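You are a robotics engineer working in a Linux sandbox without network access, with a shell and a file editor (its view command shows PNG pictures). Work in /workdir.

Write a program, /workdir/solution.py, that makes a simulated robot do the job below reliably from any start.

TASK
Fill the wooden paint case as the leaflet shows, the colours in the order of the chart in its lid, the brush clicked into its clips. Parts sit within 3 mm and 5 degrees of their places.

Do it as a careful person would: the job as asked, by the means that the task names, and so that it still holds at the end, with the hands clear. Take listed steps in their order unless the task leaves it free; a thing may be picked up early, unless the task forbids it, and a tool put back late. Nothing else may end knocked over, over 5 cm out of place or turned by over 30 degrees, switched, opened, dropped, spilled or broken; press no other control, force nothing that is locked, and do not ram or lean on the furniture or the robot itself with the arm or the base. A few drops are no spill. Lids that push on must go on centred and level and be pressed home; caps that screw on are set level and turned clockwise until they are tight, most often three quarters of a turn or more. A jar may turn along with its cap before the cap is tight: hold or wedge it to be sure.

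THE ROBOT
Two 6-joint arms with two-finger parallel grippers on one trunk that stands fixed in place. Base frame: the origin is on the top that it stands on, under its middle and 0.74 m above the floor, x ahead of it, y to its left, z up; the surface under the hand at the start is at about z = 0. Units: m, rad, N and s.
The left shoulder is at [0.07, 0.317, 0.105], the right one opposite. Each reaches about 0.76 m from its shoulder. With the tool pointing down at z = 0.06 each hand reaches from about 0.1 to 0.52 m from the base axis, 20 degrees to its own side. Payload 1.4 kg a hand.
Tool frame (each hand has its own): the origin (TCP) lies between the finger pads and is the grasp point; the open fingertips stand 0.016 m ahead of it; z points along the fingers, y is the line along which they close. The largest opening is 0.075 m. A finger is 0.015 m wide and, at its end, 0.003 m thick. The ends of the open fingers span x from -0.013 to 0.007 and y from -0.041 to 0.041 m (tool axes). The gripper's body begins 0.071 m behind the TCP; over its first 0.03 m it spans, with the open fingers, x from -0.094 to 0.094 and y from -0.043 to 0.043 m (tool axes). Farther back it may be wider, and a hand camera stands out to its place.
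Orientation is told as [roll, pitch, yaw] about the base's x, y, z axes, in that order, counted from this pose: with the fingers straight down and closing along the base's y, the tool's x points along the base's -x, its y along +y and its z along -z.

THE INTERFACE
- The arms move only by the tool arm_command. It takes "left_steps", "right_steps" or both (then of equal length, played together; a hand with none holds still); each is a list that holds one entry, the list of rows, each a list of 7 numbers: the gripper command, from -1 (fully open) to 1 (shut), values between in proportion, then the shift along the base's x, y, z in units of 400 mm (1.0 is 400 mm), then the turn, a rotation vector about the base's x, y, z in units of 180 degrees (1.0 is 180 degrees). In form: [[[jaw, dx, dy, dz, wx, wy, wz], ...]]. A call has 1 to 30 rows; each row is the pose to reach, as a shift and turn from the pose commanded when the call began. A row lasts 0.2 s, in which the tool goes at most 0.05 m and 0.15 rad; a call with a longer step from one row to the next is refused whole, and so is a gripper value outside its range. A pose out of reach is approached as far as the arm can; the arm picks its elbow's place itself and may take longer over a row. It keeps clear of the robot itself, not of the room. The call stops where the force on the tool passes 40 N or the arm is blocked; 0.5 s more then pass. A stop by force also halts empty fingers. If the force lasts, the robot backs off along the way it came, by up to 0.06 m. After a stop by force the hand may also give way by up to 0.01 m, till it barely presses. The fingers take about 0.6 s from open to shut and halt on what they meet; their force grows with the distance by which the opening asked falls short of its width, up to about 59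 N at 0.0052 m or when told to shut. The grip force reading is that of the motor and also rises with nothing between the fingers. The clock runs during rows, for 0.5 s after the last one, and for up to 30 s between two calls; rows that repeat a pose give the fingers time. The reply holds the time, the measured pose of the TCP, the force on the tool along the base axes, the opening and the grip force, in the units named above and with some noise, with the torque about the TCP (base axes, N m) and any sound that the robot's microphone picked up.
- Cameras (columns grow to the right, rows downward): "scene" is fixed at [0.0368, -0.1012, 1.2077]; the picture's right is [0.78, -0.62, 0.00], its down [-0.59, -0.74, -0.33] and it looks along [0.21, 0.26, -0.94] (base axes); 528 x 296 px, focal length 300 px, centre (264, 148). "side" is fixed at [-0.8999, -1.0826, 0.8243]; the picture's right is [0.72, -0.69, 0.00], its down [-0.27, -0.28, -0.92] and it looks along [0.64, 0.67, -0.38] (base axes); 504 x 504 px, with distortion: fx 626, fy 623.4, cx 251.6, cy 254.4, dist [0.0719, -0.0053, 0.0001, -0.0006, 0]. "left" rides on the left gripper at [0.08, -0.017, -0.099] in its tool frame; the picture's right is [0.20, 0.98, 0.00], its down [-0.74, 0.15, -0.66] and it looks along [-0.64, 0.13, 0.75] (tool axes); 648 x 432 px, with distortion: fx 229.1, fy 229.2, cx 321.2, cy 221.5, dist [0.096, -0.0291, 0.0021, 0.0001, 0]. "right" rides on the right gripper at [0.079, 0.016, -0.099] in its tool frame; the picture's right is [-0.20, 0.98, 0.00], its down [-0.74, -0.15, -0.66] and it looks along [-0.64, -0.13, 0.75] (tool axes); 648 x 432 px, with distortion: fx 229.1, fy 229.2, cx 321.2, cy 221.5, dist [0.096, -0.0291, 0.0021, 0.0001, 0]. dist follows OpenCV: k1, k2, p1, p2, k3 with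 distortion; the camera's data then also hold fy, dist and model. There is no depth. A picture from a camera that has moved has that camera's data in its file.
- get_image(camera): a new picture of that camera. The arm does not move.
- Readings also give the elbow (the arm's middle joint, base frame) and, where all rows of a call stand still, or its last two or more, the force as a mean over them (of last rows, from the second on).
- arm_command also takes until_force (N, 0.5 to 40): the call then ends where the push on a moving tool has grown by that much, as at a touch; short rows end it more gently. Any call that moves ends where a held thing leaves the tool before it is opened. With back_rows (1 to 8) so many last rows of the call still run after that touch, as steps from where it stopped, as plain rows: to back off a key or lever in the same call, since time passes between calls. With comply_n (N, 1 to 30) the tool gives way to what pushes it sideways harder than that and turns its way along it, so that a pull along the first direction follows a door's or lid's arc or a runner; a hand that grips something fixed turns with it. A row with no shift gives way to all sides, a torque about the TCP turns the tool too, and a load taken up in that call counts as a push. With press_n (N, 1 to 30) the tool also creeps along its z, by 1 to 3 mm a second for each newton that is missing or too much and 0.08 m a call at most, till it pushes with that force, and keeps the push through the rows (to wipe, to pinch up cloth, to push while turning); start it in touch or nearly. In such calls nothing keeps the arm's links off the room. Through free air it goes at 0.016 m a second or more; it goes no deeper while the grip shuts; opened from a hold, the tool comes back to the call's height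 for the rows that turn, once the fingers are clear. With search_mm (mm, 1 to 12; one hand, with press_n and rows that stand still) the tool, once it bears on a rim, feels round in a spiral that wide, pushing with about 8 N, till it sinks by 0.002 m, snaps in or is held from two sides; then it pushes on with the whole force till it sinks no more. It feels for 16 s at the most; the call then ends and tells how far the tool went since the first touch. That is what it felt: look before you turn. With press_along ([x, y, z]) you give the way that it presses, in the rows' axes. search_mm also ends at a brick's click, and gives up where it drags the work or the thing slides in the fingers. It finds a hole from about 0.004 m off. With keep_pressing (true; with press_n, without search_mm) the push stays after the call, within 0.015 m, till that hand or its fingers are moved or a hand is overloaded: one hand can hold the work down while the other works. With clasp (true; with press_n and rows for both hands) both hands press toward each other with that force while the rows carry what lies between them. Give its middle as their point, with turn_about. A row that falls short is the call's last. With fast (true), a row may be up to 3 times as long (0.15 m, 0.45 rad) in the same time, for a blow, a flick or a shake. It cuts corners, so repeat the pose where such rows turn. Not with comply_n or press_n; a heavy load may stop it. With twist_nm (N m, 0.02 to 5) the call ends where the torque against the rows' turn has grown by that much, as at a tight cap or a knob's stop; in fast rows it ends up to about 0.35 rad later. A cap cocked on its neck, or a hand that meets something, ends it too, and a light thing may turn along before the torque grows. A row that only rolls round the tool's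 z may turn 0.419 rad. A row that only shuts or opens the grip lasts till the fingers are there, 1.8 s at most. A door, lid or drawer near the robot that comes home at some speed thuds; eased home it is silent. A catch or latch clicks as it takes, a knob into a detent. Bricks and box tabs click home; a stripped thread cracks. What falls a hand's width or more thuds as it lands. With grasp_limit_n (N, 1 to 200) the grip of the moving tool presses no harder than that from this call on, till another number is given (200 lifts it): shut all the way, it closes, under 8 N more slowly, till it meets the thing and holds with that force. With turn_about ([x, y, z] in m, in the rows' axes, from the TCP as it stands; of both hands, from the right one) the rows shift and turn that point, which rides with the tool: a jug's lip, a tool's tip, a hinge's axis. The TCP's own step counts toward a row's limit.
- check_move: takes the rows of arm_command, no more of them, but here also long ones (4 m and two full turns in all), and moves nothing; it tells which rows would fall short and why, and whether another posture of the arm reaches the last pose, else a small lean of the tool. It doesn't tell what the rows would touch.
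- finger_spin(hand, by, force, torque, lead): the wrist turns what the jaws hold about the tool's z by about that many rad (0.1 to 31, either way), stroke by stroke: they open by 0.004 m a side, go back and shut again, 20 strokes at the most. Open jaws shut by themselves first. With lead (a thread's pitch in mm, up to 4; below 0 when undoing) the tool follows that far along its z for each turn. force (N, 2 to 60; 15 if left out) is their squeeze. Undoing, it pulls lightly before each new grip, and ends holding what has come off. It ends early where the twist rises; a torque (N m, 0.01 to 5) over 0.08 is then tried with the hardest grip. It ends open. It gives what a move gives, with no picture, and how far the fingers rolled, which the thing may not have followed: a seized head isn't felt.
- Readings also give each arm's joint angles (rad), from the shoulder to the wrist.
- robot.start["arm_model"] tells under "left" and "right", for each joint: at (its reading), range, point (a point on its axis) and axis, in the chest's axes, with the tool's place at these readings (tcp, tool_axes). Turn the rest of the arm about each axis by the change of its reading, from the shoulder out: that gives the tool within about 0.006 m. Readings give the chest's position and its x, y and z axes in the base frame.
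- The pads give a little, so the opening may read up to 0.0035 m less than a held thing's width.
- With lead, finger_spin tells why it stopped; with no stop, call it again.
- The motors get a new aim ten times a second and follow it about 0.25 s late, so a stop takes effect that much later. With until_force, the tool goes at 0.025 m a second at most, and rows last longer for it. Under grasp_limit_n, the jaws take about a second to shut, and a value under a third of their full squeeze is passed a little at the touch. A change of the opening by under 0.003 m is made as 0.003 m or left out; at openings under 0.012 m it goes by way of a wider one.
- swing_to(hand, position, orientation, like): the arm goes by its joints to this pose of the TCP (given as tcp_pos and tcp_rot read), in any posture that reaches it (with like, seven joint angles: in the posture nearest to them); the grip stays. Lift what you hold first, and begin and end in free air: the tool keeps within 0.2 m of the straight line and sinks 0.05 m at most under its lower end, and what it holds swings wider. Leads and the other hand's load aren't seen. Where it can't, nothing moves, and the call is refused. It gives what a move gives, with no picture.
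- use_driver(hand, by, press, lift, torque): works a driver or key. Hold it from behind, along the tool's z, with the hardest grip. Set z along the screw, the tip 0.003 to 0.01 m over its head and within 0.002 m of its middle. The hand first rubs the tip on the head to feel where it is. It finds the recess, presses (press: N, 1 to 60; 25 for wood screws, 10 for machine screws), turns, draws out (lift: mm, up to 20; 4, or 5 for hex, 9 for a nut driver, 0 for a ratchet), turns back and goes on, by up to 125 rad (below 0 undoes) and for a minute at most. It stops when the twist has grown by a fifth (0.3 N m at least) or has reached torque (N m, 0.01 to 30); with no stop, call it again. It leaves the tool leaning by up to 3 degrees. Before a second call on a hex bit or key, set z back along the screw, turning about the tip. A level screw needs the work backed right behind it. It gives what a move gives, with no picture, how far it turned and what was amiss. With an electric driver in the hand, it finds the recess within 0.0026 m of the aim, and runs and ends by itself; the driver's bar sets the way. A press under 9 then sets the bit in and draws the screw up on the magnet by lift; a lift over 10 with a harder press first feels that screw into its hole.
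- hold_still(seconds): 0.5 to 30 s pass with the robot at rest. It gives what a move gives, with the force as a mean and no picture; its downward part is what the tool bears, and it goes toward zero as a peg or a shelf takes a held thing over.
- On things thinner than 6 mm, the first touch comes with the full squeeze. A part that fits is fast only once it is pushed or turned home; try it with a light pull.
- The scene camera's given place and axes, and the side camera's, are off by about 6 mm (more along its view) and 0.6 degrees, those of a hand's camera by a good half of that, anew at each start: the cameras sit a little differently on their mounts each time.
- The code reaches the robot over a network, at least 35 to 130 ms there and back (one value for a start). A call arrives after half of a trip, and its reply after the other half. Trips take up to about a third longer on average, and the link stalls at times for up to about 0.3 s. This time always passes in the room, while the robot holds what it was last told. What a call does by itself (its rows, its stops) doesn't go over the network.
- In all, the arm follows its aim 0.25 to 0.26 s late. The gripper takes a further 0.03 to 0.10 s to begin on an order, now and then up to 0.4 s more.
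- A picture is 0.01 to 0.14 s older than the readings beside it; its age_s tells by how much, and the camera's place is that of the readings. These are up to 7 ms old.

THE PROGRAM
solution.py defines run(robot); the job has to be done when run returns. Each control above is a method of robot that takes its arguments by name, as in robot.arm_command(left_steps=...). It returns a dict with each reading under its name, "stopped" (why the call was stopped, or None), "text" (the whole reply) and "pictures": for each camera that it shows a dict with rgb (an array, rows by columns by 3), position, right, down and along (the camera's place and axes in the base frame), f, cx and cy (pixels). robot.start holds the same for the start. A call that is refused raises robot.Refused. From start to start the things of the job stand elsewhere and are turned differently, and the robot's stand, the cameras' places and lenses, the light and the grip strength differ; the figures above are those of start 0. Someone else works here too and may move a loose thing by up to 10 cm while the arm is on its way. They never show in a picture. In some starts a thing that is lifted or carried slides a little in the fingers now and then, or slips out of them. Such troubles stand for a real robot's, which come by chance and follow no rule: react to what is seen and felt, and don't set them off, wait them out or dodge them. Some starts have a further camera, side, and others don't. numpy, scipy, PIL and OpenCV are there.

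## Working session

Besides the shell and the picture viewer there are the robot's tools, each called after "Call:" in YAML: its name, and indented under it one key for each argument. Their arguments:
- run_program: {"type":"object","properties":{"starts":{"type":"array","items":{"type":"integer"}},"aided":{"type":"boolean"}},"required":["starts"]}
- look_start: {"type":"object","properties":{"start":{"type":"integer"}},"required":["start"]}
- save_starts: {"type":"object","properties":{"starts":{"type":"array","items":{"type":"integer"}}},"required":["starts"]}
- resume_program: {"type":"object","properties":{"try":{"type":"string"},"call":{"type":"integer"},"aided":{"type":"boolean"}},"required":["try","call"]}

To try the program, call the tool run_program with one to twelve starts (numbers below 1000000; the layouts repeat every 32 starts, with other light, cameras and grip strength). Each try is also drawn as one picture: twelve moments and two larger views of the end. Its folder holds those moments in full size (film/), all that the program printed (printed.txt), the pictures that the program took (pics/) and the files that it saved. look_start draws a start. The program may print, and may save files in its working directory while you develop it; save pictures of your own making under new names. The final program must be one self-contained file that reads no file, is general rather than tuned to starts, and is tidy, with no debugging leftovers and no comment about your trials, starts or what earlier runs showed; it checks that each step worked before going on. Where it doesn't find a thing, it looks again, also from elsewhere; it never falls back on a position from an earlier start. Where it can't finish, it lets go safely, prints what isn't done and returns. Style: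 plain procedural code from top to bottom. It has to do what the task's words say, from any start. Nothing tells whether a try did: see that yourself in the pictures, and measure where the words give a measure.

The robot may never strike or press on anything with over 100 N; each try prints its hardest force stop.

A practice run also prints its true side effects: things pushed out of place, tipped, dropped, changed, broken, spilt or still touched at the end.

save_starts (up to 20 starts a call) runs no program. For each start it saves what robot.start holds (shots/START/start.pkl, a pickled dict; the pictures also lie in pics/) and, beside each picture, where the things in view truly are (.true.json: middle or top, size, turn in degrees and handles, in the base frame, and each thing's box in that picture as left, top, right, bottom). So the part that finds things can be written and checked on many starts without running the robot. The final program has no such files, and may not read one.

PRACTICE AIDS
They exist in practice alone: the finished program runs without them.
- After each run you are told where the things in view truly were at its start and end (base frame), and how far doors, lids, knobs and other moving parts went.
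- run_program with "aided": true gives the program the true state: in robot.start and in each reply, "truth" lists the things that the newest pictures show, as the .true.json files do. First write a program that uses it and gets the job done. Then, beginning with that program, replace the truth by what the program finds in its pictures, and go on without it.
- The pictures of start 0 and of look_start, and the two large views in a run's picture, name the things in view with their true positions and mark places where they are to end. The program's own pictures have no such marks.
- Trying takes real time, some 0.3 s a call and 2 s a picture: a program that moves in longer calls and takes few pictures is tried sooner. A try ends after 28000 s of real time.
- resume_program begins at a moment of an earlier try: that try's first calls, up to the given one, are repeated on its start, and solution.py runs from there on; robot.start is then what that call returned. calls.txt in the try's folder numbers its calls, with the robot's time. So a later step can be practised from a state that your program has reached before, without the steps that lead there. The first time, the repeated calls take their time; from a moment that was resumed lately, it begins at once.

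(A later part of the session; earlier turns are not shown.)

```bash
cd /workdir && cat src/d_move.py src/e_view.py
```

```text
# ---------------------------------------------------------------- moving

world = Bag()


class Trouble(Exception):
    """A step did not go as planned."""


def read_tool(reply, name):
    turn = Rotation.from_euler('xyz', reply[name + '_tcp_rot']).as_rotvec()
    return motion(np.r_[reply[name + '_tcp_pos'], turn]) @ DOWN


def note(reply):
    for arm in world.arms:
        q = joints_for(arm.base, read_tool(reply, arm.name))
        arm.way = np.clip(arm.way + (q[0] - arm.q[0]) / (.1 * DEG), -1, 1)
        arm.q, arm.width = q, reply[arm.name + '_grip_width']
        arm.force = np.array(reply[arm.name + '_contact_force'])
    return reply


def swing(arm, q):
    """Go a short way by the joints; this also sets the commanded posture afresh."""
    T = links(arm.base, q)[-1]
    angles = Rotation.from_matrix((T @ DOWN)[:3, :3]).as_euler('xyz')
    note(world.robot.swing_to(hand=arm.name, position=T[:3, 3].tolist(), orientation=angles.tolist()))
    arm.aim = q


def play(arm, postures, opening=None, **options):
    """Command these postures, a row each."""
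    if opening is not None:
        arm.opening = float(np.clip(opening, 0, FULL_OPEN))
    for k in range(0, len(postures), 30):
        part = np.array(postures[k:k + 30])
        start, tools = links(arm.base, arm.aim)[-1], links(arm.base, part)[-1]
        rows = np.c_[np.full(len(part), 1 - 2 * arm.opening / FULL_OPEN), (tools - start)[:, :3, 3] / .4,
                     twist(tools @ inv(start))[:, 3:] / np.pi]
        reply = note(world.robot.arm_command(**{arm.name + '_steps': [rows.tolist()]}, **options))
        for step in np.diff(np.vstack([arm.aim, part]), axis=0):
            arm.drag = np.clip(arm.drag + step, -FRICTION, FRICTION)
        arm.aim = part[-1]
        if reply['stopped']:
            arm.aim, arm.astray = arm.q, True
            raise Trouble(f"the {arm.name} arm was stopped: {reply['stopped']}")
    return reply


def eased(arm, a, b, pace=.04):
    """Postures from a to b that start and end gently, at most pace metres a row."""
    tools = links(arm.base, np.linspace(a, b, 21))[-1]
    steps = twist(inv(tools[:-1]) @ tools[1:])
    rows = int(20 * max(norm(steps[:, :3]).max() / pace, norm(steps[:, 3:]).max() / (3.3 * pace)) * np.pi / 2) + 1
    return list(a + (b - a) * (.5 - .5 * np.cos(np.linspace(0, np.pi, rows + 1)[1:, None])))


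def standing(skip=(), moved={}):
    """Blocks of the robot's stand and of all things whose places are known."""
    return BLOCKS['stand'] + [b for name, thing in world.things.items() if name not in skip and thing.pose is not None
                              for b in placed(thing.kind, moved.get(name, thing.pose))]


def obstacles(arm, skip=(), moved={}):
    """What an arm has to keep clear of while the other one is folded aside."""
    other = shift(.05, -.29 * arm.side, 0)
    walls = [block((0, 400), (-2000, 2000), (0, 2000), pose=spin(2, angle) @ shift(distance, 0, 0))
             for angle, distance in zip(WALL_ANGLES, world.table_reach)]
    return standing(skip, moved) + walls + [block((-65, 65), (-65, 65), (0, 480), 65, other),
                                            block((-130, 130), (-130, 130), (200, 520), 130, other)]


WALL_ANGLES = np.arange(-60, 31, 7.5) * DEG
WALL_NORMALS = np.array([np.cos(WALL_ANGLES), np.sin(WALL_ANGLES)])
JOINT_WEIGHTS = np.array([1, 1, .8, .5, .5, .25])


def route(arm, goal, room):
    """Postures that lead to the goal in straight legs; room(q) tells the clearance."""
    ends = np.array([np.clip(arm.aim, LOWER, UPPER), goal])
    end_room = np.minimum(room(ends), .015) - .002

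    def free(q):
        away = norm((q[:, None] - ends) * JOINT_WEIGHTS)
        return room(q) >= np.minimum(.015, (end_room + .04 * away).min(1))

    def open_leg(a, b):
        return free(np.linspace(a, b, 3 + int(norm((b - a) * JOINT_WEIGHTS) / .02))[1:-1]).all()

    if open_leg(*ends):
        return [goal]
    for count in (120, 400):
        share = np.clip(RANDOM.uniform(-1, 2, (count, 1)), 0, 1)
        spread = RANDOM.uniform(.03, .5, (count, 1))
        nodes = ends[0] + share * (ends[1] - ends[0])
        nodes += spread * (RANDOM.normal(size=(count, 6)) * [.4, .4, .4, .5, .3, .6] + [0, -.7, -.1, 0, 0, 0])
        nodes = np.clip(nodes, LOWER + .03, UPPER - .03)
        nodes = np.vstack([ends, nodes[free(nodes)]])
        cost = norm((nodes[:, None] - nodes) * JOINT_WEIGHTS) ** 1.3 + .15
        checked = set()
        for _ in range(count):
            length, before = dijkstra(cost, indices=1, return_predecessors=True)
            if np.isinf(length[0]):
                break
            path = [0]
            while path[-1] != 1:
                path.append(before[path[-1]])
            for i, j in zip(path, path[1:]):
                if (i, j) not in checked and not open_leg(nodes[i], nodes[j]):
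                    cost[i, j] = cost[j, i] = np.inf
                    break
                checked.add((i, j))
            else:
                return list(nodes[path[1:]])
    return None


def room_for(arm):
    """Clearance for travel. Until the tall things are known, the hand keeps high and near its base."""
    blocks = obstacles(arm, skip=[arm.held and arm.held.name])
    load = apply(arm.held.in_hand, surface_points(arm.held.kind)) if arm.held else None
    if world.surveyed:
        return lambda q: clearance(arm, q, arm.width, blocks, load, floor=.035)
    return lambda q: np.minimum(clearance(arm, q, arm.width, blocks, floor=.175),
                                .37 - norm((links(arm.base, q)[-1] - arm.base)[:, :2, 3]))


def note_sag(arm, weight):
    """At rest in free air, learn how far the joints stand off their command, friction aside."""
    arm.sag = arm.sag + weight * (np.clip(arm.aim - arm.q - arm.drag, -.03, .03) - arm.sag)


def park(arm):
    if not arm.parked:
        travel(arm, np.array([1.1 * arm.side, -.42, 1.72, 1.45, 0, 0]))
        arm.parked = True


def travel(arm, goal, opening=None):
    if arm.parked:
        for other in world.arms:
            park(other)
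    path = route(arm, goal, room_for(arm))
    if path is None:
        raise Trouble(f'no free way for the {arm.name} arm')
    arm.parked = False
    play(arm, [q for a, b in zip([arm.aim] + path, path) for q in eased(arm, a, b)] + path[-1:], opening)
    note_sag(arm, .8)


def wake_up(robot):
    """Set up the arms, raise them clear of everything on the table and fold them aside."""
    world.robot, world.arms = robot, []
    for name, side in (('left', 1), ('right', -1)):
        mount = inv(read_tool(robot.start, name)) @ camera_pose(robot.start['pictures'][name])
        world.arms.append(Bag(name=name, side=side, base=shift(.06, .3 * side, 0), mount=mount, cal=np.zeros(30), way=0,
                              q=np.zeros(6), sag=np.zeros(6), drag=np.zeros(6), opening=FULL_OPEN,
                              held=None, parked=False, astray=False))
    note(robot.start)
    for arm in world.arms:
        swing(arm, np.clip(arm.q - [0, .42, 0, 0, 0, 0], LOWER + .05, UPPER - .05))
    for arm in world.arms:
        park(arm)


# ---------------------------------------------------------------- pictures

def camera_pose(picture):
    u, _, vt = np.linalg.svd(np.array([picture['right'], picture['down'], picture['along']], float).T)
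    T = shift(*picture['position'])
    T[:3, :3] = u @ vt
    return T


def true_mount(arm):
    return arm.mount @ motion(arm.cal[24:])


def as_view(picture, arm=None):
    view = Bag(arm=arm, rgb=picture['rgb'].astype(np.float32), pose=camera_pose(picture), slip=np.zeros(6),
               focal=np.array([picture['f'], picture.get('fy', picture['f'])]),
               centre=np.array([picture['cx'], picture['cy']]), lens=np.array(picture.get('dist', np.zeros(5)), float))
    if arm:
        view.q = joints_for(arm.base, view.pose @ inv(arm.mount))
        view.torque, view.way, view.width = gravity(view.q), arm.way, arm.width
        view.pose = true_tool(arm, view.q) @ true_mount(arm)
    view.mask = open_area(view)
    sort_colours(view)
    return view


def hidden(eyes, points, blocks):
    """Whether a block stands between each eye and each point."""
    covered = np.zeros((len(eyes), len(points)), bool)
    for pose, half, _ in blocks:
        a, b = apply(inv(pose), eyes)[:, None], apply(inv(pose), points)
        t = (np.array([-half, half])[:, None, None] - a) / (b - a + 1e-12)
        enter, leave = t.min(0).max(-1), t.max(0).min(-1)
        covered |= (enter < leave) & (enter < 1) & (leave > 0)
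    return covered


def sight_quality(cameras, points, blocks=()):
    """How well each camera pose shows each point of the table, from 0 to 1."""
    P = apply(inv(cameras), points)
    x, y = np.abs(P[..., 0]) / np.maximum(P[..., 2], 1e-3), P[..., 1] / np.maximum(P[..., 2], 1e-3)
    inside = (P[..., 2] > .05) & (x < 1.1) & (y > -.75) & ((y < -.22) | (x > .75) & (y < .3))
    steep = (cameras[:, None, 2, 3] - points[:, 2]) / norm(P)
    quality = inside * np.clip((steep - .45) / .3, 0, 1) * np.minimum(1, (.36 / norm(P)) ** 3)
    return quality * ~hidden(cameras[:, :3, 3], points, blocks)


def tall_blocks(but=None):
    things = [world.things[name] for name in ('case', 'leaflet') if name != but]
    return [b for thing in things if thing.pose is not None for b in placed(thing.kind, thing.pose)]


def best_outlooks(arm, points, weights):
    """Free postures from which the hand camera sees most of the points, with their scores."""
    q = RANDOM.uniform([-1.8, -.6, .6, .3, -.7, -1.95], [1.8, 1.2, 2.4, 1.48, .7, 1.95], (6000, 6))
    tools = true_tool(arm, q)
    keep = (tools[:, 2, 3] > .07) & (tools[:, 2, 3] < .3) & (tools[:, 0, 3] > .08)
    q, cameras = q[keep], tools[keep] @ true_mount(arm)
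    order = np.argsort(-(sight_quality(cameras, points) @ weights))[:700]
    order = order[room_for(arm)(q[order]) > .015][:200]
    scores = sight_quality(cameras[order], points, tall_blocks()) @ weights
    scores *= 1 - .05 * norm((q[order] - arm.aim) * JOINT_WEIGHTS)
    return [(scores[k], arm, q[order[k]]) for k in np.argsort(-scores)[:3]]


UNSEEN, TABLE, PALE, WOOD, PINK, GREEN, OTHER = range(7)


def tints(rgb):
    """Warmth, greenness and brightness on a log scale."""
    L = np.log(rgb + 8)
    return np.stack([L[..., 0] - L[..., 2], L[..., 1] - (L[..., 0] + L[..., 2]) / 2, L[..., 1]], -1)


def sort_colours(view):
    """Label the pixels by their colour, taken relative to the table: the bluest large area."""
    tint = tints(cv2.blur(view.rgb, (2, 2)) / 2 + cv2.blur(view.rgb, (2, 2), anchor=(0, 0)) / 2)
    plain = tint[(view.mask > 0) & (np.abs(tint[..., 1]) < .12) & (tint[..., 2] > 4.3)]
    earlier = [v.table for v in world.views if v.arm is view.arm]
    view.table = np.median(earlier, 0) if earlier else np.array([-.3, .02, 4.95])
    if len(plain) > 5000:
        table = np.median(plain[np.abs(plain[:, 0] - np.percentile(plain[:, 0], 12)) < .06], 0)
        if len(earlier) < 4 or abs(table[0] - view.table[0]) < .13:
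            view.table = table
    warm, green, bright = np.moveaxis(tint - view.table, -1, 0)
    view.labels = np.uint8(np.select(
        [view.mask == 0, (np.abs(warm) < .12) & (np.abs(green) < .07) & (bright > -1.), green > .22 + np.maximum(warm, 0),
         (warm > .5) & (green < -.17), warm > .48, (warm > .12) & (np.abs(green) < .09) & (bright > -.25)],
        [UNSEEN, TABLE, GREEN, PINK, WOOD, PALE], OTHER))


def extend_table(view):
    """The wall stands at the table's edge, so the arms keep within the table as far as it has been seen."""
    table = cv2.morphologyEx(np.uint8(view.labels == TABLE), cv2.MORPH_OPEN, np.ones((5, 5), np.uint8))
    _, parts, stats, _ = cv2.connectedComponentsWithStats(table)
    spots = np.argwhere(((stats[:, 4] > .25 * stats[1:, 4].max(initial=1))[parts] * table)[::2, ::2])[:, ::-1] * 2.
    if len(spots):
        points, steep = on_level(view, spots, 0)
        reach = points[steep > .45, :2] @ WALL_NORMALS
        world.table_reach = np.maximum(world.table_reach, reach.max(0, initial=0))
```

```bash
cd /workdir && cat src/f_fit.py src/g_find.py
```

```text
# ---------------------------------------------------------------- edges of the things (mm)
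# A row holds a point, the edge's direction, the outward direction, and the contrast:
# 1 if the inner side is the brighter, -1 if the darker, 0 if that varies.

def line(a, b, outward, contrast, step=3):
    a, b = np.array(a, float), np.array(b, float)
    length = norm(b - a)
    points = a + np.linspace(1.5, length - 1.5, max(3, int(length / step)))[:, None] * (b - a) / length
    return np.c_[points * MM, np.tile(np.r_[(b - a) / length, outward, contrast], (len(points), 1))]


def rectangle(x, y, half_x, half_y, z, contrast, step=3):
    return np.vstack([edge for s in (-1, 1) for edge in (
        line([x - half_x, y + s * half_y, z], [x + half_x, y + s * half_y, z], [0, s, 0], contrast, step),
        line([x + s * half_x, y - half_y, z], [x + s * half_x, y + half_y, z], [s, 0, 0], contrast, step))])


def circle(x, y, radius, z, contrast, count=32):
    a = np.arange(count) * 2 * np.pi / count
    c, s, zero = np.cos(a), np.sin(a), 0 * a
    return np.c_[np.c_[x + radius * c, y + radius * s, z + zero] * MM, -s, c, zero, c, s, zero, contrast + zero]


def moved_edges(T, edges):
    return np.c_[apply(T, edges[:, :3]), edges[:, 3:6] @ T[:3, :3].T, edges[:, 6:9] @ T[:3, :3].T, edges[:, 9]]


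WELLS = [(30 * k - 90, y) for y in (38, -38) for k in range(7)]
SWATCHES = [(30 * k - 122, z) for z in (114.7, 51.2) for k in range(7)]
CHART_PLANE = LID @ shift(0, 20.6 * MM, 0) @ spin(0, 90.35 * DEG)
EDGES = {
    'case': np.vstack([rectangle(0, 0, 148, 76, 26, 0, 7), rectangle(0, 0, 142.3, 70.1, 26, -1, 7),
                       line([78, -70, 19.5], [78, 70, 19.5], [-1, 0, 0], 0, 6), rectangle(110, -50, 20.6, 7.6, 19.5, -1, 5),
                       circle(110, 46, 20.6, 19.5, -1, 20), circle(110, -2, 20.6, 19.5, -1, 20)]
                      + [moved_edges(CHART_PLANE, rectangle(x, z, 12.4, 19.7, 0, -1, 9)) for x, z in SWATCHES[:13]]),
    'insert': np.vstack([rectangle(0, 0, 109.4, 69.4, 10, 1, 6)]
                        + [rectangle(x, y, 12.45, 18.4, 10, -1, 6) for x, y in WELLS]),
    'dipper': np.vstack([circle(0, 0, 20, 34, 1), circle(0, 0, 19, 34, -1)]),
    'eraser': np.vstack([rectangle(0, 0, 19.75, 6.65, 25.6, 0, 2)]),
    'brush': np.vstack([edge for s in (-1, 1) for edge in (
        line([-85, 2.2 * s, 0], [-35, 4 * s, 0], [0, s, 0], 0), line([-35, 4 * s, 0], [41, 4 * s, 0], [0, s, 0], 0))]
        + [line([41, -3, 3], [41, 3, 3], [1, 0, 0], -1, 1), line([-85, -2, 0], [-85, 2, 0], [-1, 0, 0], 0, 1)]),
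}

# The share of a thing's edge points that a picture has to bear out.
SUPPORT = {'case': .55, 'insert': .55, 'pan': .42, 'dipper': .42, 'eraser': .7, 'brush': .6}


def edges_of(kind, seen):
    """A thing's edges when it has this pose in the camera's frame; outlines change with the side it is seen from."""
    eye = inv(seen)[:3, 3]
    if kind == 'brush':
        return moved_edges(spin(0, np.arctan2(-eye[1], eye[2])), EDGES[kind])
    if kind != 'pan':
        return EDGES[kind]
    edges = []
    for k, (x, y) in enumerate([(12, 18), (18, 12)] * 2):
        side = spin(2, k * np.pi / 2)
        _, out, up = eye @ side[:3, :3] / MM - [0, y, 15]
        z = 15 if out > 0 else 15.9
        edges.append(moved_edges(side, line([2 - x, y - 2, z], [x - 2, y - 2, z], [0, 1, 0], -1)))
        if out > -up:
            edges.append(moved_edges(side, line([-x, y, 14.8], [x, y, 14.8], [0, 1, 0], 1)))
    return np.vstack(edges)


def finger_edges(width):
    edges = []
    for s in (-1, 1):
        def at(x, y, z):
            return [x, s * (width / 2 / MM + y), z]
        knee = at(7.41, 7.07, -12.25)
        edges += [line(at(7.15, 2.41, 15.1), knee, [0, s, 0], -1, 2), line(knee, at(7.83, 17.36, -37.97), [0, s, 0], -1, 2),
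                  line(at(-9.5, 0, 10.57), at(-27.5, 0, -13.84), [0, -s, 0], -1, 2),
                  line(at(7.23, -1.1, 14.22), at(7.23, 2.7, 14.22), [0, 0, 1], -1)]
    return np.vstack(edges)


# ---------------------------------------------------------------- fitting a thing's edges to a picture

def pixels(view, P):
    """Pixels of points that are given in the camera's frame."""
    z = np.maximum(P[..., 2], 1e-4)
    x, y = P[..., 0] / z, P[..., 1] / z
    r = np.minimum(x * x + y * y, 3.)
    k1, k2, p1, p2, _ = view.lens
    gain = 1 + r * (k1 + k2 * r)
    return np.stack([x * gain + 2 * p1 * x * y + p2 * (r + 2 * x * x),
                     y * gain + 2 * p2 * x * y + p1 * (r + 2 * y * y)], -1) * view.focal + view.centre


def project(view, points):
    return pixels(view, apply(inv(view.pose), points))


def on_level(view, uv, z):
    """Where the rays of these pixels meet the height z, and how steeply."""
    rays = cv2.undistortPoints(((np.reshape(uv, (-1, 1, 2)) - view.centre) / view.focal), np.eye(3), view.lens)[:, 0]
    rays = np.c_[rays, np.ones(len(rays))] @ view.pose[:3, :3].T
    return view.pose[:3, 3] + rays * (z - view.pose[2, 3]) / np.minimum(rays[:, 2:], -1e-3), -rays[:, 2] / norm(rays)


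def sample(image, uv, border=cv2.BORDER_REPLICATE):
    rows = np.clip(uv, -99, 9999).reshape(-1, uv.shape[-2], 2).astype(np.float32)
    return cv2.remap(image, rows, None, cv2.INTER_LINEAR, borderMode=border).reshape(uv.shape[:-1] + image.shape[2:])


def open_area(view):
    """Mask of the picture without the hand itself."""
    mask = np.pad(np.ones(np.array(view.rgb.shape[:2]) - 8, np.uint8), 4)
    if view.arm:
        points = finger_points(view.width)[:, :3].reshape(2, -1, 8, 3)
        parts = [finger[k:k + 2].reshape(-1, 3) for finger in points for k in range(len(finger) - 1)]
        for part in parts + [grid([-.096, .003], np.linspace(-.05, .05, 5), [-.057, -.085])]:
            hull = cv2.convexHull(np.int32(np.round(pixels(view, apply(inv(true_mount(view.arm)), part)))))
            cv2.fillConvexPoly(mask, hull, 0)
        mask = cv2.erode(mask, np.ones((5, 5), np.uint8))
    return mask


def in_sight(view, points, blocks=(), slack=.0012):
    shrunk = [(pose, half - slack - .15 * np.array([r, r, 0]), r) for pose, half, r in blocks]
    seen = sample(view.mask, project(view, points), cv2.BORDER_CONSTANT) > 0
    return seen & (apply(inv(view.pose), points)[:, 2] > .03) & ~hidden(view.pose[None, :3, 3], points, shrunk)[0]


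def edge_profiles(view, T, edges, reach):
    """Edge strength across each edge point, and how the point moves across with the pose T (in the camera's frame)."""
    E = moved_edges(T, edges)
    uv = pixels(view, E[:, :3])
    along = pixels(view, E[:, :3] + E[:, 3:6] * 1e-4) - uv
    along /= norm(along)[:, None] + 1e-12
    across = along[:, ::-1] * [1, -1]
    across *= np.where(((pixels(view, E[:, :3] + E[:, 6:9] * 1e-4) - uv) * across).sum(1) < 0, -1, 1)[:, None]
    slope = ((pixels(view, apply(T @ motion(np.eye(6) * 1e-5), edges[:, :3])) - uv) * across).sum(2).T / 1e-5
    offsets = np.arange(-reach - 1, reach + 1.1, .5)
    strip = sum(sample(view.rgb, (uv + k * along)[:, None] + offsets[:, None] * across[:, None]) for k in (-1, 0, 1)) / 3
    step = strip[:, :-4] - strip[:, 4:]
    strength = np.where(edges[:, 9:] == 0, norm(step) / 1.7, step.mean(2) * edges[:, 9:])
    return offsets[2:-2], strength, slope


def fit_edges(view, T, edges, spread):
    """Fit a pose in the camera's frame that is known to within spread (a 6 x 6 root of its covariance).

    Returns the pose, the share of the edge points that were found, and the picture's evidence:
    rows and residuals that weigh a small change of the pose.
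    """
    guess = T
    slope = edge_profiles(view, T, edges, 1)[2]
    reach = int(np.clip(2.5 * np.percentile(norm(slope @ spread), 90), 3, 40))
    offsets, strength, slope = edge_profiles(view, T, edges, reach)
    best, scale = np.zeros(6), 1.
    for _ in range(1 + int(np.log2(reach / 2))):
        width = 1 + 2 * int(reach * scale / 6)
        smooth = cv2.dilate(np.sqrt(np.clip(strength, 3, 40)).astype(np.float32), np.ones((1, width), np.uint8))
        tries = np.vstack([best, best + scale * RANDOM.normal(size=(1200, 6))])
        index = np.clip(np.round((tries @ (slope @ spread).T + reach) * 2).astype(int), 0, len(offsets) - 1)
        best = tries[(smooth[np.arange(len(edges)), index].mean(1) - .03 * (tries ** 2).sum(1)).argmax()]
        scale /= 2
    T = T @ motion(spread @ best)
    to_prior = np.linalg.inv(spread)
    for reach in (3, 2.5, 2, 1.5, 1.5):
        offsets, strength, slope = edge_profiles(view, T, edges, reach + .5)
        peaks = (strength[:, 1:-1] >= strength[:, :-2]) & (strength[:, 1:-1] > strength[:, 2:])
        k = (peaks * np.minimum(strength[:, 1:-1], 40) * np.exp(-(offsets[1:-1] / reach) ** 2)).argmax(1)
        a, b, c = (strength[np.arange(len(k)), k + j] for j in range(3))
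        miss = offsets[k + 1] + .25 * np.clip((a - c) / np.minimum(a - 2 * b + c, -1e-6), -1, 1)
        found = peaks[np.arange(len(k)), k] & (b > 4)
        weight = found * np.minimum(b / 15, 1) / (1 + (miss / (.45 * reach)) ** 2) ** 2
        weight *= min(1, 6 / np.sqrt(len(edges))) / .4 ** 2
        rows = np.c_[slope, edges[:, 9]]
        info = rows.T @ (rows * weight[:, None]) + np.diag([0] * 6 + [1 / .3 ** 2])
        pull = rows.T @ (weight * miss)
        info, pull = info[:6, :6] - np.outer(info[6, :6], info[6, :6]) / info[6, 6], pull[:6] - info[6, :6] * pull[6] / info[6, 6]
        change = np.linalg.solve(info + to_prior.T @ to_prior, pull - to_prior.T @ to_prior @ twist(inv(guess) @ T))
        T = T @ motion(change)
    root = np.linalg.cholesky(info + np.eye(6)).T
    return Bag(pose=T, support=(found & (np.abs(miss) < 1.2)).mean(), root=root,
               residual=np.linalg.solve(root.T, pull - info @ change))


def adjoint(T):
    """Carries a small motion of the frame T over to the frame that T is given in."""
    A = np.zeros(T.shape[:-2] + (6, 6))
    A[..., :3, :3] = A[..., 3:, 3:] = T[..., :3, :3]
    A[..., :3, 3:] = np.cross(T[..., :3, 3, None], T[..., :3, :3], axis=-2)
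    return A


def spread_of(sideways, upward, tilt, turn):
    return np.diag([sideways * MM, sideways * MM, upward * MM, tilt * DEG, tilt * DEG, turn * DEG])


# ---------------------------------------------------------------- calibration

def calibrate(rounds=3):
    """Adjust the arms' calibration, the cameras' poses and the things' poses to all sightings together."""
    views, sightings = world.views, world.sightings
    bodies = list({id(s.body): s.body for s in sightings if s.body}.values())
    place = {id(x): 60 + 6 * k for k, x in enumerate(views + bodies)}
    for _ in range(rounds):
        spread = np.concatenate([CALIBRATION_SPREAD] * 2 + [VIEW_SPREAD] * len(views) + [BODY_SPREAD] * len(bodies))
        state = np.concatenate([a.cal for a in world.arms] + [v.slip for v in views] + [b.error for b in bodies])
        info, pull = np.diag(spread ** -2.), -state / spread ** 2
        slopes = pose_views()
        for s in sightings:
            view, arm = s.view, s.view.arm
            first = 30 * world.arms.index(arm)
            columns = np.arange(first, first + 30)
            if s.body:
                seen = inv(view.pose) @ s.body.pose
                slope = np.hstack([-adjoint(inv(seen)) @ slopes[id(view)], np.eye(6)])
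                columns = np.r_[columns, place[id(view)] + np.arange(6), place[id(s.body)] + np.arange(6)]
            else:
                seen = inv(true_mount(arm))
                slope = np.c_[np.zeros((6, 24)), -adjoint(inv(seen))]
            s.miss = s.residual - s.root @ twist(inv(s.pose) @ seen)
            slope = s.root @ slope / (1 + s.miss @ s.miss / world.leniency) ** .75
            info[np.ix_(columns, columns)] += slope.T @ slope
            pull[columns] += slope.T @ s.miss / (1 + s.miss @ s.miss / world.leniency) ** .75
        change = np.linalg.solve(info * spread * spread[:, None], pull * spread) * spread
        for k, arm in enumerate(world.arms):
            arm.cal = arm.cal + change[30 * k:30 * k + 30]
        for view in views:
            view.slip = view.slip + change[place[id(view)]:][:6]
        for body in bodies:
            step = change[place[id(body)]:][:6]
            body.pose, body.error = body.pose @ motion(step), body.error + step * (BODY_SPREAD < .01)
        world.leniency = max(12, world.leniency / 3)
    pose_views()


VIEW_SPREAD = np.array([.0004] * 3 + [.0015] * 3)
BODY_SPREAD = np.array([1, 1, .0001, .001, .001, 10])


def pose_views():
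    """Bring the views' poses up to date; returns how each changes with its arm's calibration and its own slip."""
    slopes = {}
    for arm in world.arms:
        views = [v for v in world.views if v.arm is arm]
        if views:
            q, torque, way, slip = (np.array([getattr(v, key) for v in views]) for key in ('q', 'torque', 'way', 'slip'))
            poses = np.array([links(arm.base @ motion(cal[18:24]), q + joint_errors(cal, torque, way))[-1]
                              @ motion(slip) @ arm.mount @ motion(cal[24:])
                              for cal in arm.cal + np.vstack([np.zeros(30), np.eye(30) * 1e-6])])
            change = twist(inv(poses[0]) @ poses[1:]) / 1e-6
            for k, view in enumerate(views):
                view.pose = poses[0, k]
                slopes[id(view)] = np.c_[change[:, k].T, adjoint(inv(true_mount(arm)))]
    return slopes


def paint_patches(view):
    """Plain patches of the size of a pan's paint: their rough poses and colours."""
    smooth = cv2.GaussianBlur(np.sqrt(view.rgb + 10) * 2, (0, 0), .8)
    ripple = np.sqrt((cv2.Sobel(smooth, cv2.CV_32F, 1, 0) ** 2 + cv2.Sobel(smooth, cv2.CV_32F, 0, 1) ** 2).sum(2))
    patches = []
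    for limit in (3, 5, 8, 13):
        count, labels, stats, _ = cv2.connectedComponentsWithStats(np.uint8(ripple < limit), connectivity=4)
        for k in np.flatnonzero((stats[:, 4] > 20) & (stats[:, 4] < 9000)):
            x, y, w, h, _ = stats[k]
            inside = labels[y:y + h, x:x + w] == k
            grown = cv2.dilate(np.pad(np.uint8(inside), 2), np.ones((3, 3), np.uint8))
            outline = max(cv2.findContours(grown, cv2.RETR_EXTERNAL, cv2.CHAIN_APPROX_NONE)[0], key=len)[:, 0] + [x - 2, y - 2]
            points, steep = on_level(view, outline, .016)
            points = np.float32(points[:, :2] / MM)
            centre, (a, b), angle = cv2.minAreaRect(points)
            short, long = sorted((a, b))
            pose = flat(centre[0] * MM, centre[1] * MM, (angle + 90 * (a > b)) * DEG)
            if (steep.min() > .4 and 12 < short < 28 and max(23, 1.2 * short) < long < 42
                    and cv2.contourArea(points) > .78 * a * b and view.mask[y:y + h, x:x + w][inside].all()
                    and all(norm((pose - p.pose)[:2, 3]) > .012 for p in patches)):
                patches.append(Bag(pose=pose, colour=np.median(view.rgb[y:y + h, x:x + w][inside], 0)))
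    return patches


# ---------------------------------------------------------------- finding things by their colours

def probes(points, *labels):
    """Points of a thing (mm) with the colours that they may show."""
    return np.array(points, float) * MM, np.isin(np.arange(7), labels)


def outline(half_x, half_y, z, count=4):
    along = np.linspace(-1, 1, count)
    return np.vstack([grid(along * half_x, [-half_y, half_y], [z]), grid([-half_x, half_x], along[1:-1] * half_y, [z])])


def on_lid(x, y, z):
    return apply(LID, grid(x, y, z) * MM) / MM


def on_sheet(y, z):
    return apply(SHEET, grid([0], y, z) * MM) / MM


ROUND = circle(0, 0, 1, 0, 0, 12)[:, :3] / MM
PROBES = {
    'case': [probes(np.vstack([outline(143, 72, 24, 5), outline(100, 30, 10, 3)]), WOOD, PINK),
             probes(on_lid([-140, -50, 50, 140], [12], [146]), WOOD, PINK),
             probes(np.vstack([grid([-120, -40, 40, 120], [-88], [12]), grid([-160, 160], [-50, 0, 50], [12])]), TABLE)],
    'leaflet': [probes(on_sheet(np.linspace(-202, 202, 6), [10, 30]), PALE), probes(on_sheet([-202, 202], [80, 160, 240]), PALE),
                probes(on_sheet([-135, -100, -65, 80, 120], [70]), WOOD, PINK, OTHER),
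                probes(grid([-7, -25], np.linspace(-200, 200, 5), [0]), TABLE),
                probes(grid([5, 20], [218, 235], [6]), TABLE), probes(grid([5, 20], [-218, -235], [6]), TABLE)],
    'insert': [probes(np.vstack([outline(106, 66, 10, 5), outline(70, 12, 10, 3)]), PALE),
               probes(np.vstack([outline(116, 76, 6, 5), outline(130, 90, 6)]), TABLE, WOOD)],
    'eraser': [probes(np.vstack([outline(18, 5, 25), outline(18, 5, 12, 2)]), PINK),
               probes(np.vstack([outline(24, 12, 27), outline(26, 14, 10, 2)]), TABLE, PALE, WOOD, OTHER)],
    'dipper': [probes(np.vstack([ROUND * 17.5, ROUND[::3] * 8]) + [0, 0, 34], PALE, OTHER),
               probes(ROUND * 23 + [0, 0, 34], TABLE, WOOD)],
    'brush': [probes(grid([-50, -30, -10, 10, 30], [0], [0]), GREEN), probes(grid(np.linspace(-78, 37, 12), [0], [0]), GREEN, OTHER),
              probes(grid([45, 55, 65, 75], [0], [0]), WOOD, PINK),
              probes(np.vstack([grid([-75, -55, 55, 75], [-7, 7], [0]), grid([-91, 91], [0], [0])]), TABLE, PALE)],
}


def agreement(kind, views, poses):
    """For each pose and each group of probes, how well the views bear it out (0.5 where unseen)."""
    points = apply(poses, np.vstack([p for p, _ in PROBES[kind]]))
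    allowed = np.vstack([np.tile(a, (len(p), 1)) for p, a in PROBES[kind]])
    votes, count = np.zeros((2,) + points.shape[:2])
    centres = poses[:, :3, 3] + [0, 0, .015]
    for view in views:
        ray = view.pose[:3, 3] - centres
        weight = np.minimum(1, (.3 / norm(ray)) ** 2) * np.clip(ray[:, 2] / norm(ray) / .3 - 1, 0, 1)
        use = np.flatnonzero((weight > .05) & ~hidden(view.pose[None, :3, 3], centres, tall_blocks(kind))[0])
        P = apply(inv(view.pose), points[use])
        uv = np.clip(pixels(view, P) + .5, 0, np.array(view.labels.shape[::-1]) - 1).astype(int)
        labels = view.labels[uv[..., 1], uv[..., 0]] * (P[..., 2] > .03)
        votes[use] += weight[use, None] * allowed[np.arange(len(allowed)), labels]
        count[use] += weight[use, None] * (labels > 0)
    share = (votes + .02) / (count + .04)
    ends = np.cumsum([len(p) for p, _ in PROBES[kind]])
    return np.stack([group.mean(1) for group in np.split(share, ends[:-1], 1)], 1)


def vacant(poses, name):
    """Whether these poses lie on the table and off all other things."""
    balls = np.c_[poses[:, :2, 3], np.full(len(poses), .008), np.full(len(poses), .005)]
    on_table = (poses[:, :2, 3] @ WALL_NORMALS < world.table_reach - .06 * (name == 'leaflet')).all(1)
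    return (distances(balls[:, None], standing(skip=[name])) > 0) & on_table & (poses[:, 0, 3] > -.1)


def search(thing, views, rest=np.eye(4), near=None):
    """The pose, resting as given, in which the views show this thing best, and its agreement."""
    points, allowed = PROBES[thing.kind][0]
    points = apply(rest, points)
    seeds = []
    for view in views:
        spots = np.argwhere(allowed[view.labels[::2, ::2]])[:, ::-1] * 2.
        if len(spots):
            ground, steep = on_level(view, spots[RANDOM.integers(len(spots), size=min(2000, 3 * len(spots)))], points[:, 2].mean())
            seeds += list(ground[steep > .4])
    seeds = np.reshape(seeds, (-1, 3))
    yaws = RANDOM.uniform(-np.pi, np.pi, len(seeds)) / (3 if thing.kind == 'leaflet' else 1)
    anchor = points[RANDOM.integers(len(points), size=len(seeds))]
    poses = flat(seeds[:, 0], seeds[:, 1], yaws) @ shift(-anchor[:, 0], -anchor[:, 1], 0)
    if near is not None:
        poses = poses[norm(poses[:, :2, 3] - near[:2, 3]) < .16]
    poses = RANDOM.permutation(poses[vacant(poses, thing.name)])[:4000] if len(poses) else poses
    if not len(poses):
        return None, 0
    scores = agreement(thing.kind, views, poses @ rest).mean(1)
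    size = np.ptp(points[:, :2], axis=0).max()
    for step, keep in enumerate((40, 30, 20, 10, 6, 4, 3, 2, 1)):
        poses = poses[np.argsort(-scores)[:keep]]
        jolt = RANDOM.normal(size=(3, len(poses), 20 + 6 * step)) * .65 ** step
        jolt[:, :, 0] = 0
        tries = poses[:, None] @ flat(.12 * size * jolt[0], .12 * size * jolt[1], .3 * jolt[2])
        scores = agreement(thing.kind, views, tries.reshape(-1, 4, 4) @ rest).mean(1) * vacant(tries.reshape(-1, 4, 4), thing.name)
        scores = scores.reshape(tries.shape[:2])
        poses, scores = tries[np.arange(len(poses)), scores.argmax(1)], scores.max(1)
    return poses[0] @ rest, scores[0]


# The colours of the chart, in its order, as they look where the table looks like TABLE_COLOUR.
CHART = {'yellow': (221, 194, 37), 'orange': (222, 111, 47), 'red': (197, 56, 52), 'pink': (215, 99, 146),
         'purple': (89, 54, 131), 'blue': (57, 78, 155), 'teal': (52, 145, 144), 'green': (70, 132, 67),
         'gold': (190, 142, 59), 'beige': (214, 185, 143), 'brown': (104, 71, 58), 'grey': (124, 124, 127),
         'black': (41, 40, 39), 'white': (229, 225, 218)}
TABLE_COLOUR = np.array([128, 142, 156.])


def colour_misfit(view, rgb):
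    """How far a colour in this view is from each colour of the chart."""
    warm, green, bright = view.table - tints(TABLE_COLOUR)
    balanced = (rgb + 8) / np.exp([bright - green + warm / 2, bright, bright - green - warm / 2])
    return norm((tints(balanced + 14) - tints(np.array(list(CHART.values())) + 22.)) * [1, 1.3, .8])


def labels_at(view, points):
    uv = np.clip(project(view, points) + .5, 0, np.array(view.labels.shape[::-1]) - 1).astype(int)
    return view.labels[uv[..., 1], uv[..., 0]]


def loose_pans(view):
    """Pans that stand on the table in this view, each with its pose and its colour."""
    pans = []
    for patch in paint_patches(view):
        around = labels_at(view, apply(patch.pose, outline(22, 28, 12, 5) * MM))
        if (around == TABLE).sum() >= max(5, .45 * (around != UNSEEN).sum()):
            seen = inv(view.pose) @ patch.pose
            fit = fit_edges(view, seen, edges_of('pan', seen), spread_of(2, 4, 2, 6))
            misfit = colour_misfit(view, patch.colour)
            if fit.support > (.45 if misfit[-1] == misfit.min() else .75):
                pans.append(Bag(view=view, seen=fit.pose, support=fit.support, misfit=misfit))
    return pans
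```

```bash
cd /workdir && cat src/h_survey.py src/i_plan.py
```

```text
# ---------------------------------------------------------------- looking over the table

CELLS = grid(np.arange(.02, .8, .035), np.arange(-.84, .85, .035), [.01])


def look(arm):
    return as_view(world.robot.get_image(camera=arm.name)['pictures'][arm.name], arm)


def measure(view, thing, pose, spread):
    """Fit a thing that is thought to be at this pose; None if too little of it is in sight."""
    edges = edges_of(thing.kind, inv(view.pose) @ pose)
    seen = in_sight(view, apply(pose, edges[:, :3]), standing(skip=[thing.name]) + placed(thing.kind, pose))
    if seen.sum() < 16:
        return None
    fit = fit_edges(view, inv(view.pose) @ pose, edges[seen], spread)
    fit.view, fit.share, fit.place = view, seen.mean(), view.pose @ fit.pose
    return fit


def level(pose, z=0.):
    return flat(pose[0, 3], pose[1, 3], heading(pose), z)


def missing():
    return [thing for thing in world.things.values() if thing.pose is None and thing.kind in SUPPORT]


def find_thing(thing, views):
    """Search for a thing by its colours, and make sure of it by its edges."""
    for height in (.017, .004) if thing.kind == 'brush' else (0,):
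        pose, score = search(thing, views, shift(0, 0, height))
        if score < .75:
            continue
        if thing.kind == 'leaflet':
            return pose
        nearest = sorted(views, key=lambda view: norm((view.pose - pose)[:3, 3]))[:7]
        fits = [measure(view, thing, pose, spread_of(4, 1.5, .5, 4)) for view in nearest]
        fits = [fit for fit in fits if fit and fit.share > .3 and fit.support > SUPPORT[thing.kind]]
        if fits:
            return level(max(fits, key=lambda fit: fit.share * fit.support).place, height)
    return None


def find_pans(views):
    """Give the colours that are missing to the pans that stand where nothing is known to be."""
    pans = [pan for view in views for pan in view.pans if abs((view.pose @ pan.seen)[2, 3]) < .009]
    pans.sort(key=lambda pan: norm(pan.seen[:3, 3]) / pan.support)
    groups = []
    for pan in pans:
        pose = level(pan.view.pose @ pan.seen)
        near = [group for group in groups if norm((group.pose - pose)[:2, 3]) < .022]
        if near:
            near[0].misfits.append(pan.misfit)
        elif vacant(pose[None], None)[0]:
            groups.append(Bag(pose=pose, misfits=[pan.misfit]))
    wanted = [k for k, name in enumerate(CHART) if world.things[name].pose is None]
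    if groups and wanted:
        cost = np.array([np.median(group.misfits, 0)[wanted] + .08 / len(group.misfits) for group in groups])
        for i, j in zip(*linear_sum_assignment(np.minimum(cost, .45))):
            if cost[i, j] < .45:
                world.things[list(CHART)[wanted[j]]].pose = groups[i].pose


def identify(views):
    for view in views:
        if not hasattr(view, 'pans'):
            view.pans = loose_pans(view)
    for thing in missing():
        pose = None if thing.kind == 'pan' else find_thing(thing, views)
        if pose is not None:
            thing.pose = pose if thing.last is None else thing.last
            set_pose(thing, pose)
            if thing.kind == 'brush' and pose[2, 3] > .01:
                world.things['rest'].pose = level(pose)
    find_pans(views)


def look_further(arms, views, weights):
    """Take one more picture, of the wanted part of the table that these views show worst."""
    if views:
        weights = weights * (1 - .7 * sight_quality(np.array([v.pose for v in views]), CELLS, tall_blocks())).prod(0)
    outlooks = [outlook for arm in arms for outlook in best_outlooks(arm, CELLS, weights)]
    for _, arm, q in sorted(outlooks, key=lambda outlook: -outlook[0]):
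        try:
            travel(arm, q, FULL_OPEN)
        except Trouble:
            continue
        views.append(look(arm))
        return


def within_reach(arms):
    """Weights for the table's cells: things lie mostly in front of the arms."""
    distance = np.min([norm(CELLS - arm.base[:3, 3]) for arm in arms], 0)
    on_table = (CELLS[:, :2] @ WALL_NORMALS < world.table_reach).all(1)
    return on_table * np.clip((.74 - distance) / .2, 0, 1) * np.clip((.82 - np.abs(CELLS[:, 1])) / .3, 0, 1)


def calibrate_on_colours():
    """First calibration: the fingers show how each camera sits, and pans of one colour are the same pan."""
    for view in world.views:
        fit = fit_edges(view, inv(true_mount(view.arm)), finger_edges(view.width), spread_of(3, 3, .25, .25))
        if fit.support > .6:
            world.sightings.append(Bag(**vars(fit), view=view, body=None))
    world.leniency = 3e4
    calibrate(3)
    for view in world.views:
        view.mask = open_area(view)
        view.pans = loose_pans(view)
    for k in range(len(CHART)):
        pans = [pan for view in world.views for pan in view.pans if pan.misfit.argmin() == k]
        if len(pans) > 1:
            poses = np.array([pan.view.pose @ pan.seen for pan in pans])
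            apart = norm(poses[:, None, :2, 3] - poses[:, :2, 3])
            middle = np.minimum(apart, .08).sum(1).argmin()
            body = Bag(pose=level(poses[middle]), error=np.zeros(6))
            for pan, pose, distance in zip(pans, poses, apart[middle]):
                if distance < .08:
                    seen = pan.seen @ spin(2, np.pi * (np.cos(heading(pose) - heading(body.pose)) < 0))
                    fit = fit_edges(pan.view, seen, edges_of('pan', seen), spread_of(1, 6, 3, 3))
                    world.sightings.append(Bag(**vars(fit), view=pan.view, body=body))
    world.leniency = 3e4
    calibrate(12)


def contents():
    return [thing for thing in world.things.values() if thing.done]


def set_pose(thing, pose):
    """The case and what sits in it move as one."""
    group = [world.things['case']] + contents()
    change = pose @ inv(thing.pose)
    for other in group if any(thing is member for member in group) else [thing]:
        other.pose = change @ other.pose


def lose(thing):
    thing.last = thing.last if thing.pose is None else thing.pose
    thing.pose, thing.body, thing.done = None, None, False


def add_sightings(view, spread):
    """Note where this view shows the things that stand on the table; returns those that should be in it but are not."""
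    gone = []
    for thing in world.things.values():
        if thing.kind in SUPPORT and thing.pose is not None and not thing.done and not thing.held:
            far = norm((view.pose - thing.pose)[:3, 3])
            if thing.body is None and thing.kind in ('case', 'insert', 'pan') and abs(thing.pose[2, 3]) < .004:
                thing.body = Bag(pose=level(thing.pose), error=np.zeros(6))
            fit = far < .55 and measure(view, thing, thing.body.pose if thing.body else thing.pose, spread)
            if fit and thing.body and fit.support > .6 and fit.share > .3:
                world.sightings.append(Bag(**vars(fit), body=thing.body))
            elif fit and fit.support < .7 * SUPPORT[thing.kind] and fit.share > .7 and far < .26:
                gone.append(thing)
    return gone


def recalibrate(rounds):
    calibrate(rounds)
    for thing in world.things.values():
        if thing.body:
            set_pose(thing, thing.body.pose)


def calibrate_on_things():
    """Second calibration, on every thing that has been found in every picture that shows it."""
    world.sightings, world.leniency = [s for s in world.sightings if not s.body], 300
    for thing in world.things.values():
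        thing.body = None
    for view in world.views:
        add_sightings(view, spread_of(2, 2, .7, 2))
    recalibrate(6)


def learn_from(view):
    """Refine the calibration on a picture taken at work, and notice things that have been moved."""
    for thing in world.things.values():
        if thing.body and norm((thing.pose - thing.body.pose)[:2, 3]) > .005:
            thing.body = None
    world.views.append(view)
    gone = add_sightings(view, spread_of(3, 3, .7, 2))
    if len(world.views) > 60:
        old = world.views.pop(30)
        world.sightings = [s for s in world.sightings if s.view is not old]
    world.leniency = 100
    recalibrate(3)
    view.pose = true_tool(view.arm, view.q) @ true_mount(view.arm)
    for thing in gone:
        lose(thing)
    if gone:
        identify([view])


def survey():
    """Calibrate the arms and find all things."""
    for arm in world.arms:
        views = []
        for _ in range(9):
            look_further([arm], views, within_reach([arm]) * (CELLS[:, 1] * arm.side > -.2))
            world.views += views[-1:]
    calibrate_on_colours()
    for view in world.views:
        extend_table(view)
    leaflet = world.things['leaflet']
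    for attempt in range(10):
        for name in CHART:
            world.things[name].pose = None
        identify(world.views)
        if leaflet.pose is None:
            leaflet.pose = find_thing(leaflet, world.views)
        world.surveyed = world.things['case'].pose is not None and (leaflet.pose is not None or attempt > 3)
        calibrate_on_things()
        if world.surveyed and not missing():
            break
        look_further(world.arms, world.views, within_reach(world.arms))


def around(pose, radius=.1):
    return np.exp(-(norm(CELLS - pose[:3, 3]) / radius) ** 2)


# ---------------------------------------------------------------- planning how a part gets to its place

HOVER = .035
PICK_GAP, PLACE_GAP, SLACK = .008, .002, .002
CASE_PLAY = .042  # how far the case may end from where it stood
SMALL = ('pan', 'dipper', 'eraser')
LIFTS = np.array([0, .01, .022, HOVER])
HOME, AGAINST, DIPPED, READY, ABOVE = range(5)


def seat(kind, parent, place, depth, leads, tilt, dip, ready, turn=0):
    """The ways into a place in the parent (mm, degrees), each as the poses from HOME to ABOVE and one for drawing back.

    The places have hardly any play. So a part comes down short of its place with its leading end
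    tilted in, slides on until that end meets the wall, and levels out along that wall.
    """
    stages = np.array([[.5, 0, 0], [1.5, dip, 1], [-2.5, dip, 1], [-2.5, ready, 1], [-2.5, HOVER / MM, 1], [0, 25, 0]])
    stages = shift(stages[:, 0] * MM * (tilt > 0), 0, stages[:, 1] * MM) @ spin(1, stages[:, 2] * tilt * DEG)
    home = flat(place[0] * MM, place[1] * MM, 0, place[2] * MM)
    return Bag(parent=parent, home=home @ spin(2, turn * DEG), depth=depth * MM, leads=np.repeat(leads, len(TURNS[kind])) * DEG,
               paths=np.array([home @ spin(2, lead * DEG) @ stages @ spin(2, (turn - lead) * DEG) @ same
                               for lead in leads for same in TURNS[kind]]))


SEATS = {'insert': seat('insert', 'case', (-32.3, 0, 6.5), 13, [180], 1, 12, 25),
         **{name: seat('pan', 'insert', (x, y, 4), 6, (90, 270), 8, 3.7, 12) for name, (x, y) in zip(CHART, WELLS)},
         'first dipper': seat('dipper', 'case', (110, 46, 7.6), 12, (0, 90, 180, 270), 8, 11.5, 18),
         'second dipper': seat('dipper', 'case', (110, -2, 7.6), 12, (0, 90, 180, 270), 8, 11.5, 18),
         'eraser': seat('eraser', 'case', (110, -50, 7.6), 12, (0, 180), 8, 9.4, 18),
         'brush': seat('brush', 'insert', (0, 0, 26.5), 6, [0], 0, 7, 12, turn=180)}


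def along(way, distance):
    return shift(*np.moveaxis(way * distance, -1, 0))


def strain(arm, tools, widths, blocks, slack=0.):
    """Cost of each series of tool poses: it rises near obstacles and joint limits, and is infinite beyond them."""
    widths = np.broadcast_to(widths, tools.shape[:-3])
    cost = np.zeros(widths.shape)
    for stage in np.moveaxis(tools, -3, 0):
        live = np.isfinite(cost)
        q = readings_for(arm, stage[live])
        room, margin = clearance(arm, q, widths[live], blocks), np.minimum(q - LOWER, UPPER - q).min(-1)
        here = 3 * np.exp(-np.maximum(room, -slack) / .002) + 3 * np.exp(-np.abs(margin) / .04) + np.abs(q[:, 4])
        cost[live] = np.maximum(cost[live], np.where((room > -slack) & (margin > .02 * (not slack)), here, np.inf))
    return cost


def ways_out(tools):
    """Straight up, or back along the fingers."""
    return np.stack([np.broadcast_to([0., 0., 1.], tools.shape[:-2] + (3,)), -tools[..., :3, 2]])


def pick_costs(arm, thing, poses, grips, blocks):
    """Costs of picking the part up, by way out, pose, turn and grip; and the tool poses."""
    tools = poses[:, None, None] @ TURNS[thing.kind][:, None] @ grips['pose']
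    series = along(ways_out(tools)[..., None, :], LIFTS[:, None]) @ tools[..., None, :, :]
    return strain(arm, series, grips['width'] + PICK_GAP, blocks) + grips['cost'], tools


def put_costs(arm, paths, grips, blocks, slack=0.):
    """Costs of following each path with each grip."""
    return strain(arm, paths[:, None] @ grips['pose'][:, None], grips['width'] + PLACE_GAP, blocks, slack)


def seat_paths(thing):
    place = SEATS[thing.name]
    return world.things[place.parent].pose @ place.paths


def seat_costs(arm, thing):
    return put_costs(arm, seat_paths(thing), GRIPS[thing.kind], obstacles(arm, [thing.name])).min(0)


def free_spots(thing):
    """Paths down to some free spots of the table, and what it costs to take the part on from each to its seat."""
    reach = np.min([norm(CELLS - arm.base[:3, 3]) for arm in world.arms], 0)
    cells = RANDOM.permutation(CELLS[(reach > .17) & (reach < .45) & (CELLS[:, 0] > .12) & (np.abs(CELLS[:, 1]) < .5)])
    yaws = np.arange(0, {'dipper': 1, 'brush': 360}.get(thing.kind, 180), 30) * DEG
    poses = flat(cells[:, :1], cells[:, 1:2], yaws, .004 * (thing.kind == 'brush'))
    points = apply(poses, surface_points(thing.kind))
    blocks = standing([thing.name]) + [block((-160, 160), (-135, 0), (0, 30), pose=world.things['case'].pose)]
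    room = distances(np.concatenate([points, 0 * points[..., :1]], -1), blocks)
    poses = poses.reshape(-1, 4, 4)[np.argsort(-room.ravel(), kind='stable')[:min((room > .012).sum(), 20 * len(yaws))]]
    onward = 40 + 100 * norm((poses - seat_paths(thing)[0, HOME])[:, :2, 3])
    for arm in world.arms:
        to_seat = seat_costs(arm, thing)
        useful = np.argsort(to_seat + GRIPS[thing.kind]['cost'])[:min(8, np.isfinite(to_seat).sum())]
        if len(useful) and len(poses):
            cost = pick_costs(arm, thing, poses, GRIPS[thing.kind][useful], obstacles(arm, [thing.name]))[0]
            onward = np.minimum(onward, (cost + to_seat[useful]).min((0, 2, 3)))
    return shift(0, 0, LIFTS) @ poses[:, None], onward


def best_pick(thing, grips, later_costs):
    """The cheapest way to pick the part up, given what it costs to go on with each grip; None if there is none."""
    best = None
    for arm in world.arms:
        pose = level(thing.pose, thing.pose[2, 3])
        cost, tools = pick_costs(arm, thing, pose[None], grips, obstacles(arm, [thing.name]))
        least = cost.min((0, 1, 2))
        useful = np.argsort(least)[:min(30, np.isfinite(least).sum())]
        if len(useful):
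            cost = cost[..., useful] + later_costs(arm, useful)
            way, _, turn, k = np.unravel_index(cost.argmin(), cost.shape)
            if cost.min() < (best.cost if best else np.inf):
                tool = tools[0, turn, useful[k]]
                best = Bag(arm=arm, cost=cost.min(), hold=inv(pose) @ tool, width=grips['width'][useful[k]], way=ways_out(tool)[way])
    return best


def plan_pick(thing, direct=True):
    """Take the part straight to its seat if that is easy enough, or else to a spot where it can be gripped anew."""
    grips = GRIPS[thing.kind]
    pick = best_pick(thing, grips, lambda arm, useful: seat_costs(arm, thing)[useful]) if direct else None
    if pick:
        pick.spots = None
        if pick.cost < 7:
            return pick
    paths, onward = free_spots(thing)

    def by_spot(arm, useful):
        put = put_costs(arm, (paths[:, None] @ TURNS[thing.kind][:, None]).reshape(-1, len(LIFTS), 4, 4), grips[useful],
                        obstacles(arm, [thing.name]))
        return (put + np.repeat(onward, len(TURNS[thing.kind]))[:, None]).min(0, initial=np.inf) + 3

    detour = best_pick(thing, grips, by_spot)
    if not pick and not detour and thing.kind in SMALL:
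        grips = rough_grips(thing.kind)
        detour = best_pick(thing, grips, by_spot)
    if detour and (not pick or detour.cost < pick.cost):
        pick, pick.spots = detour, (paths, onward)
    return pick
```

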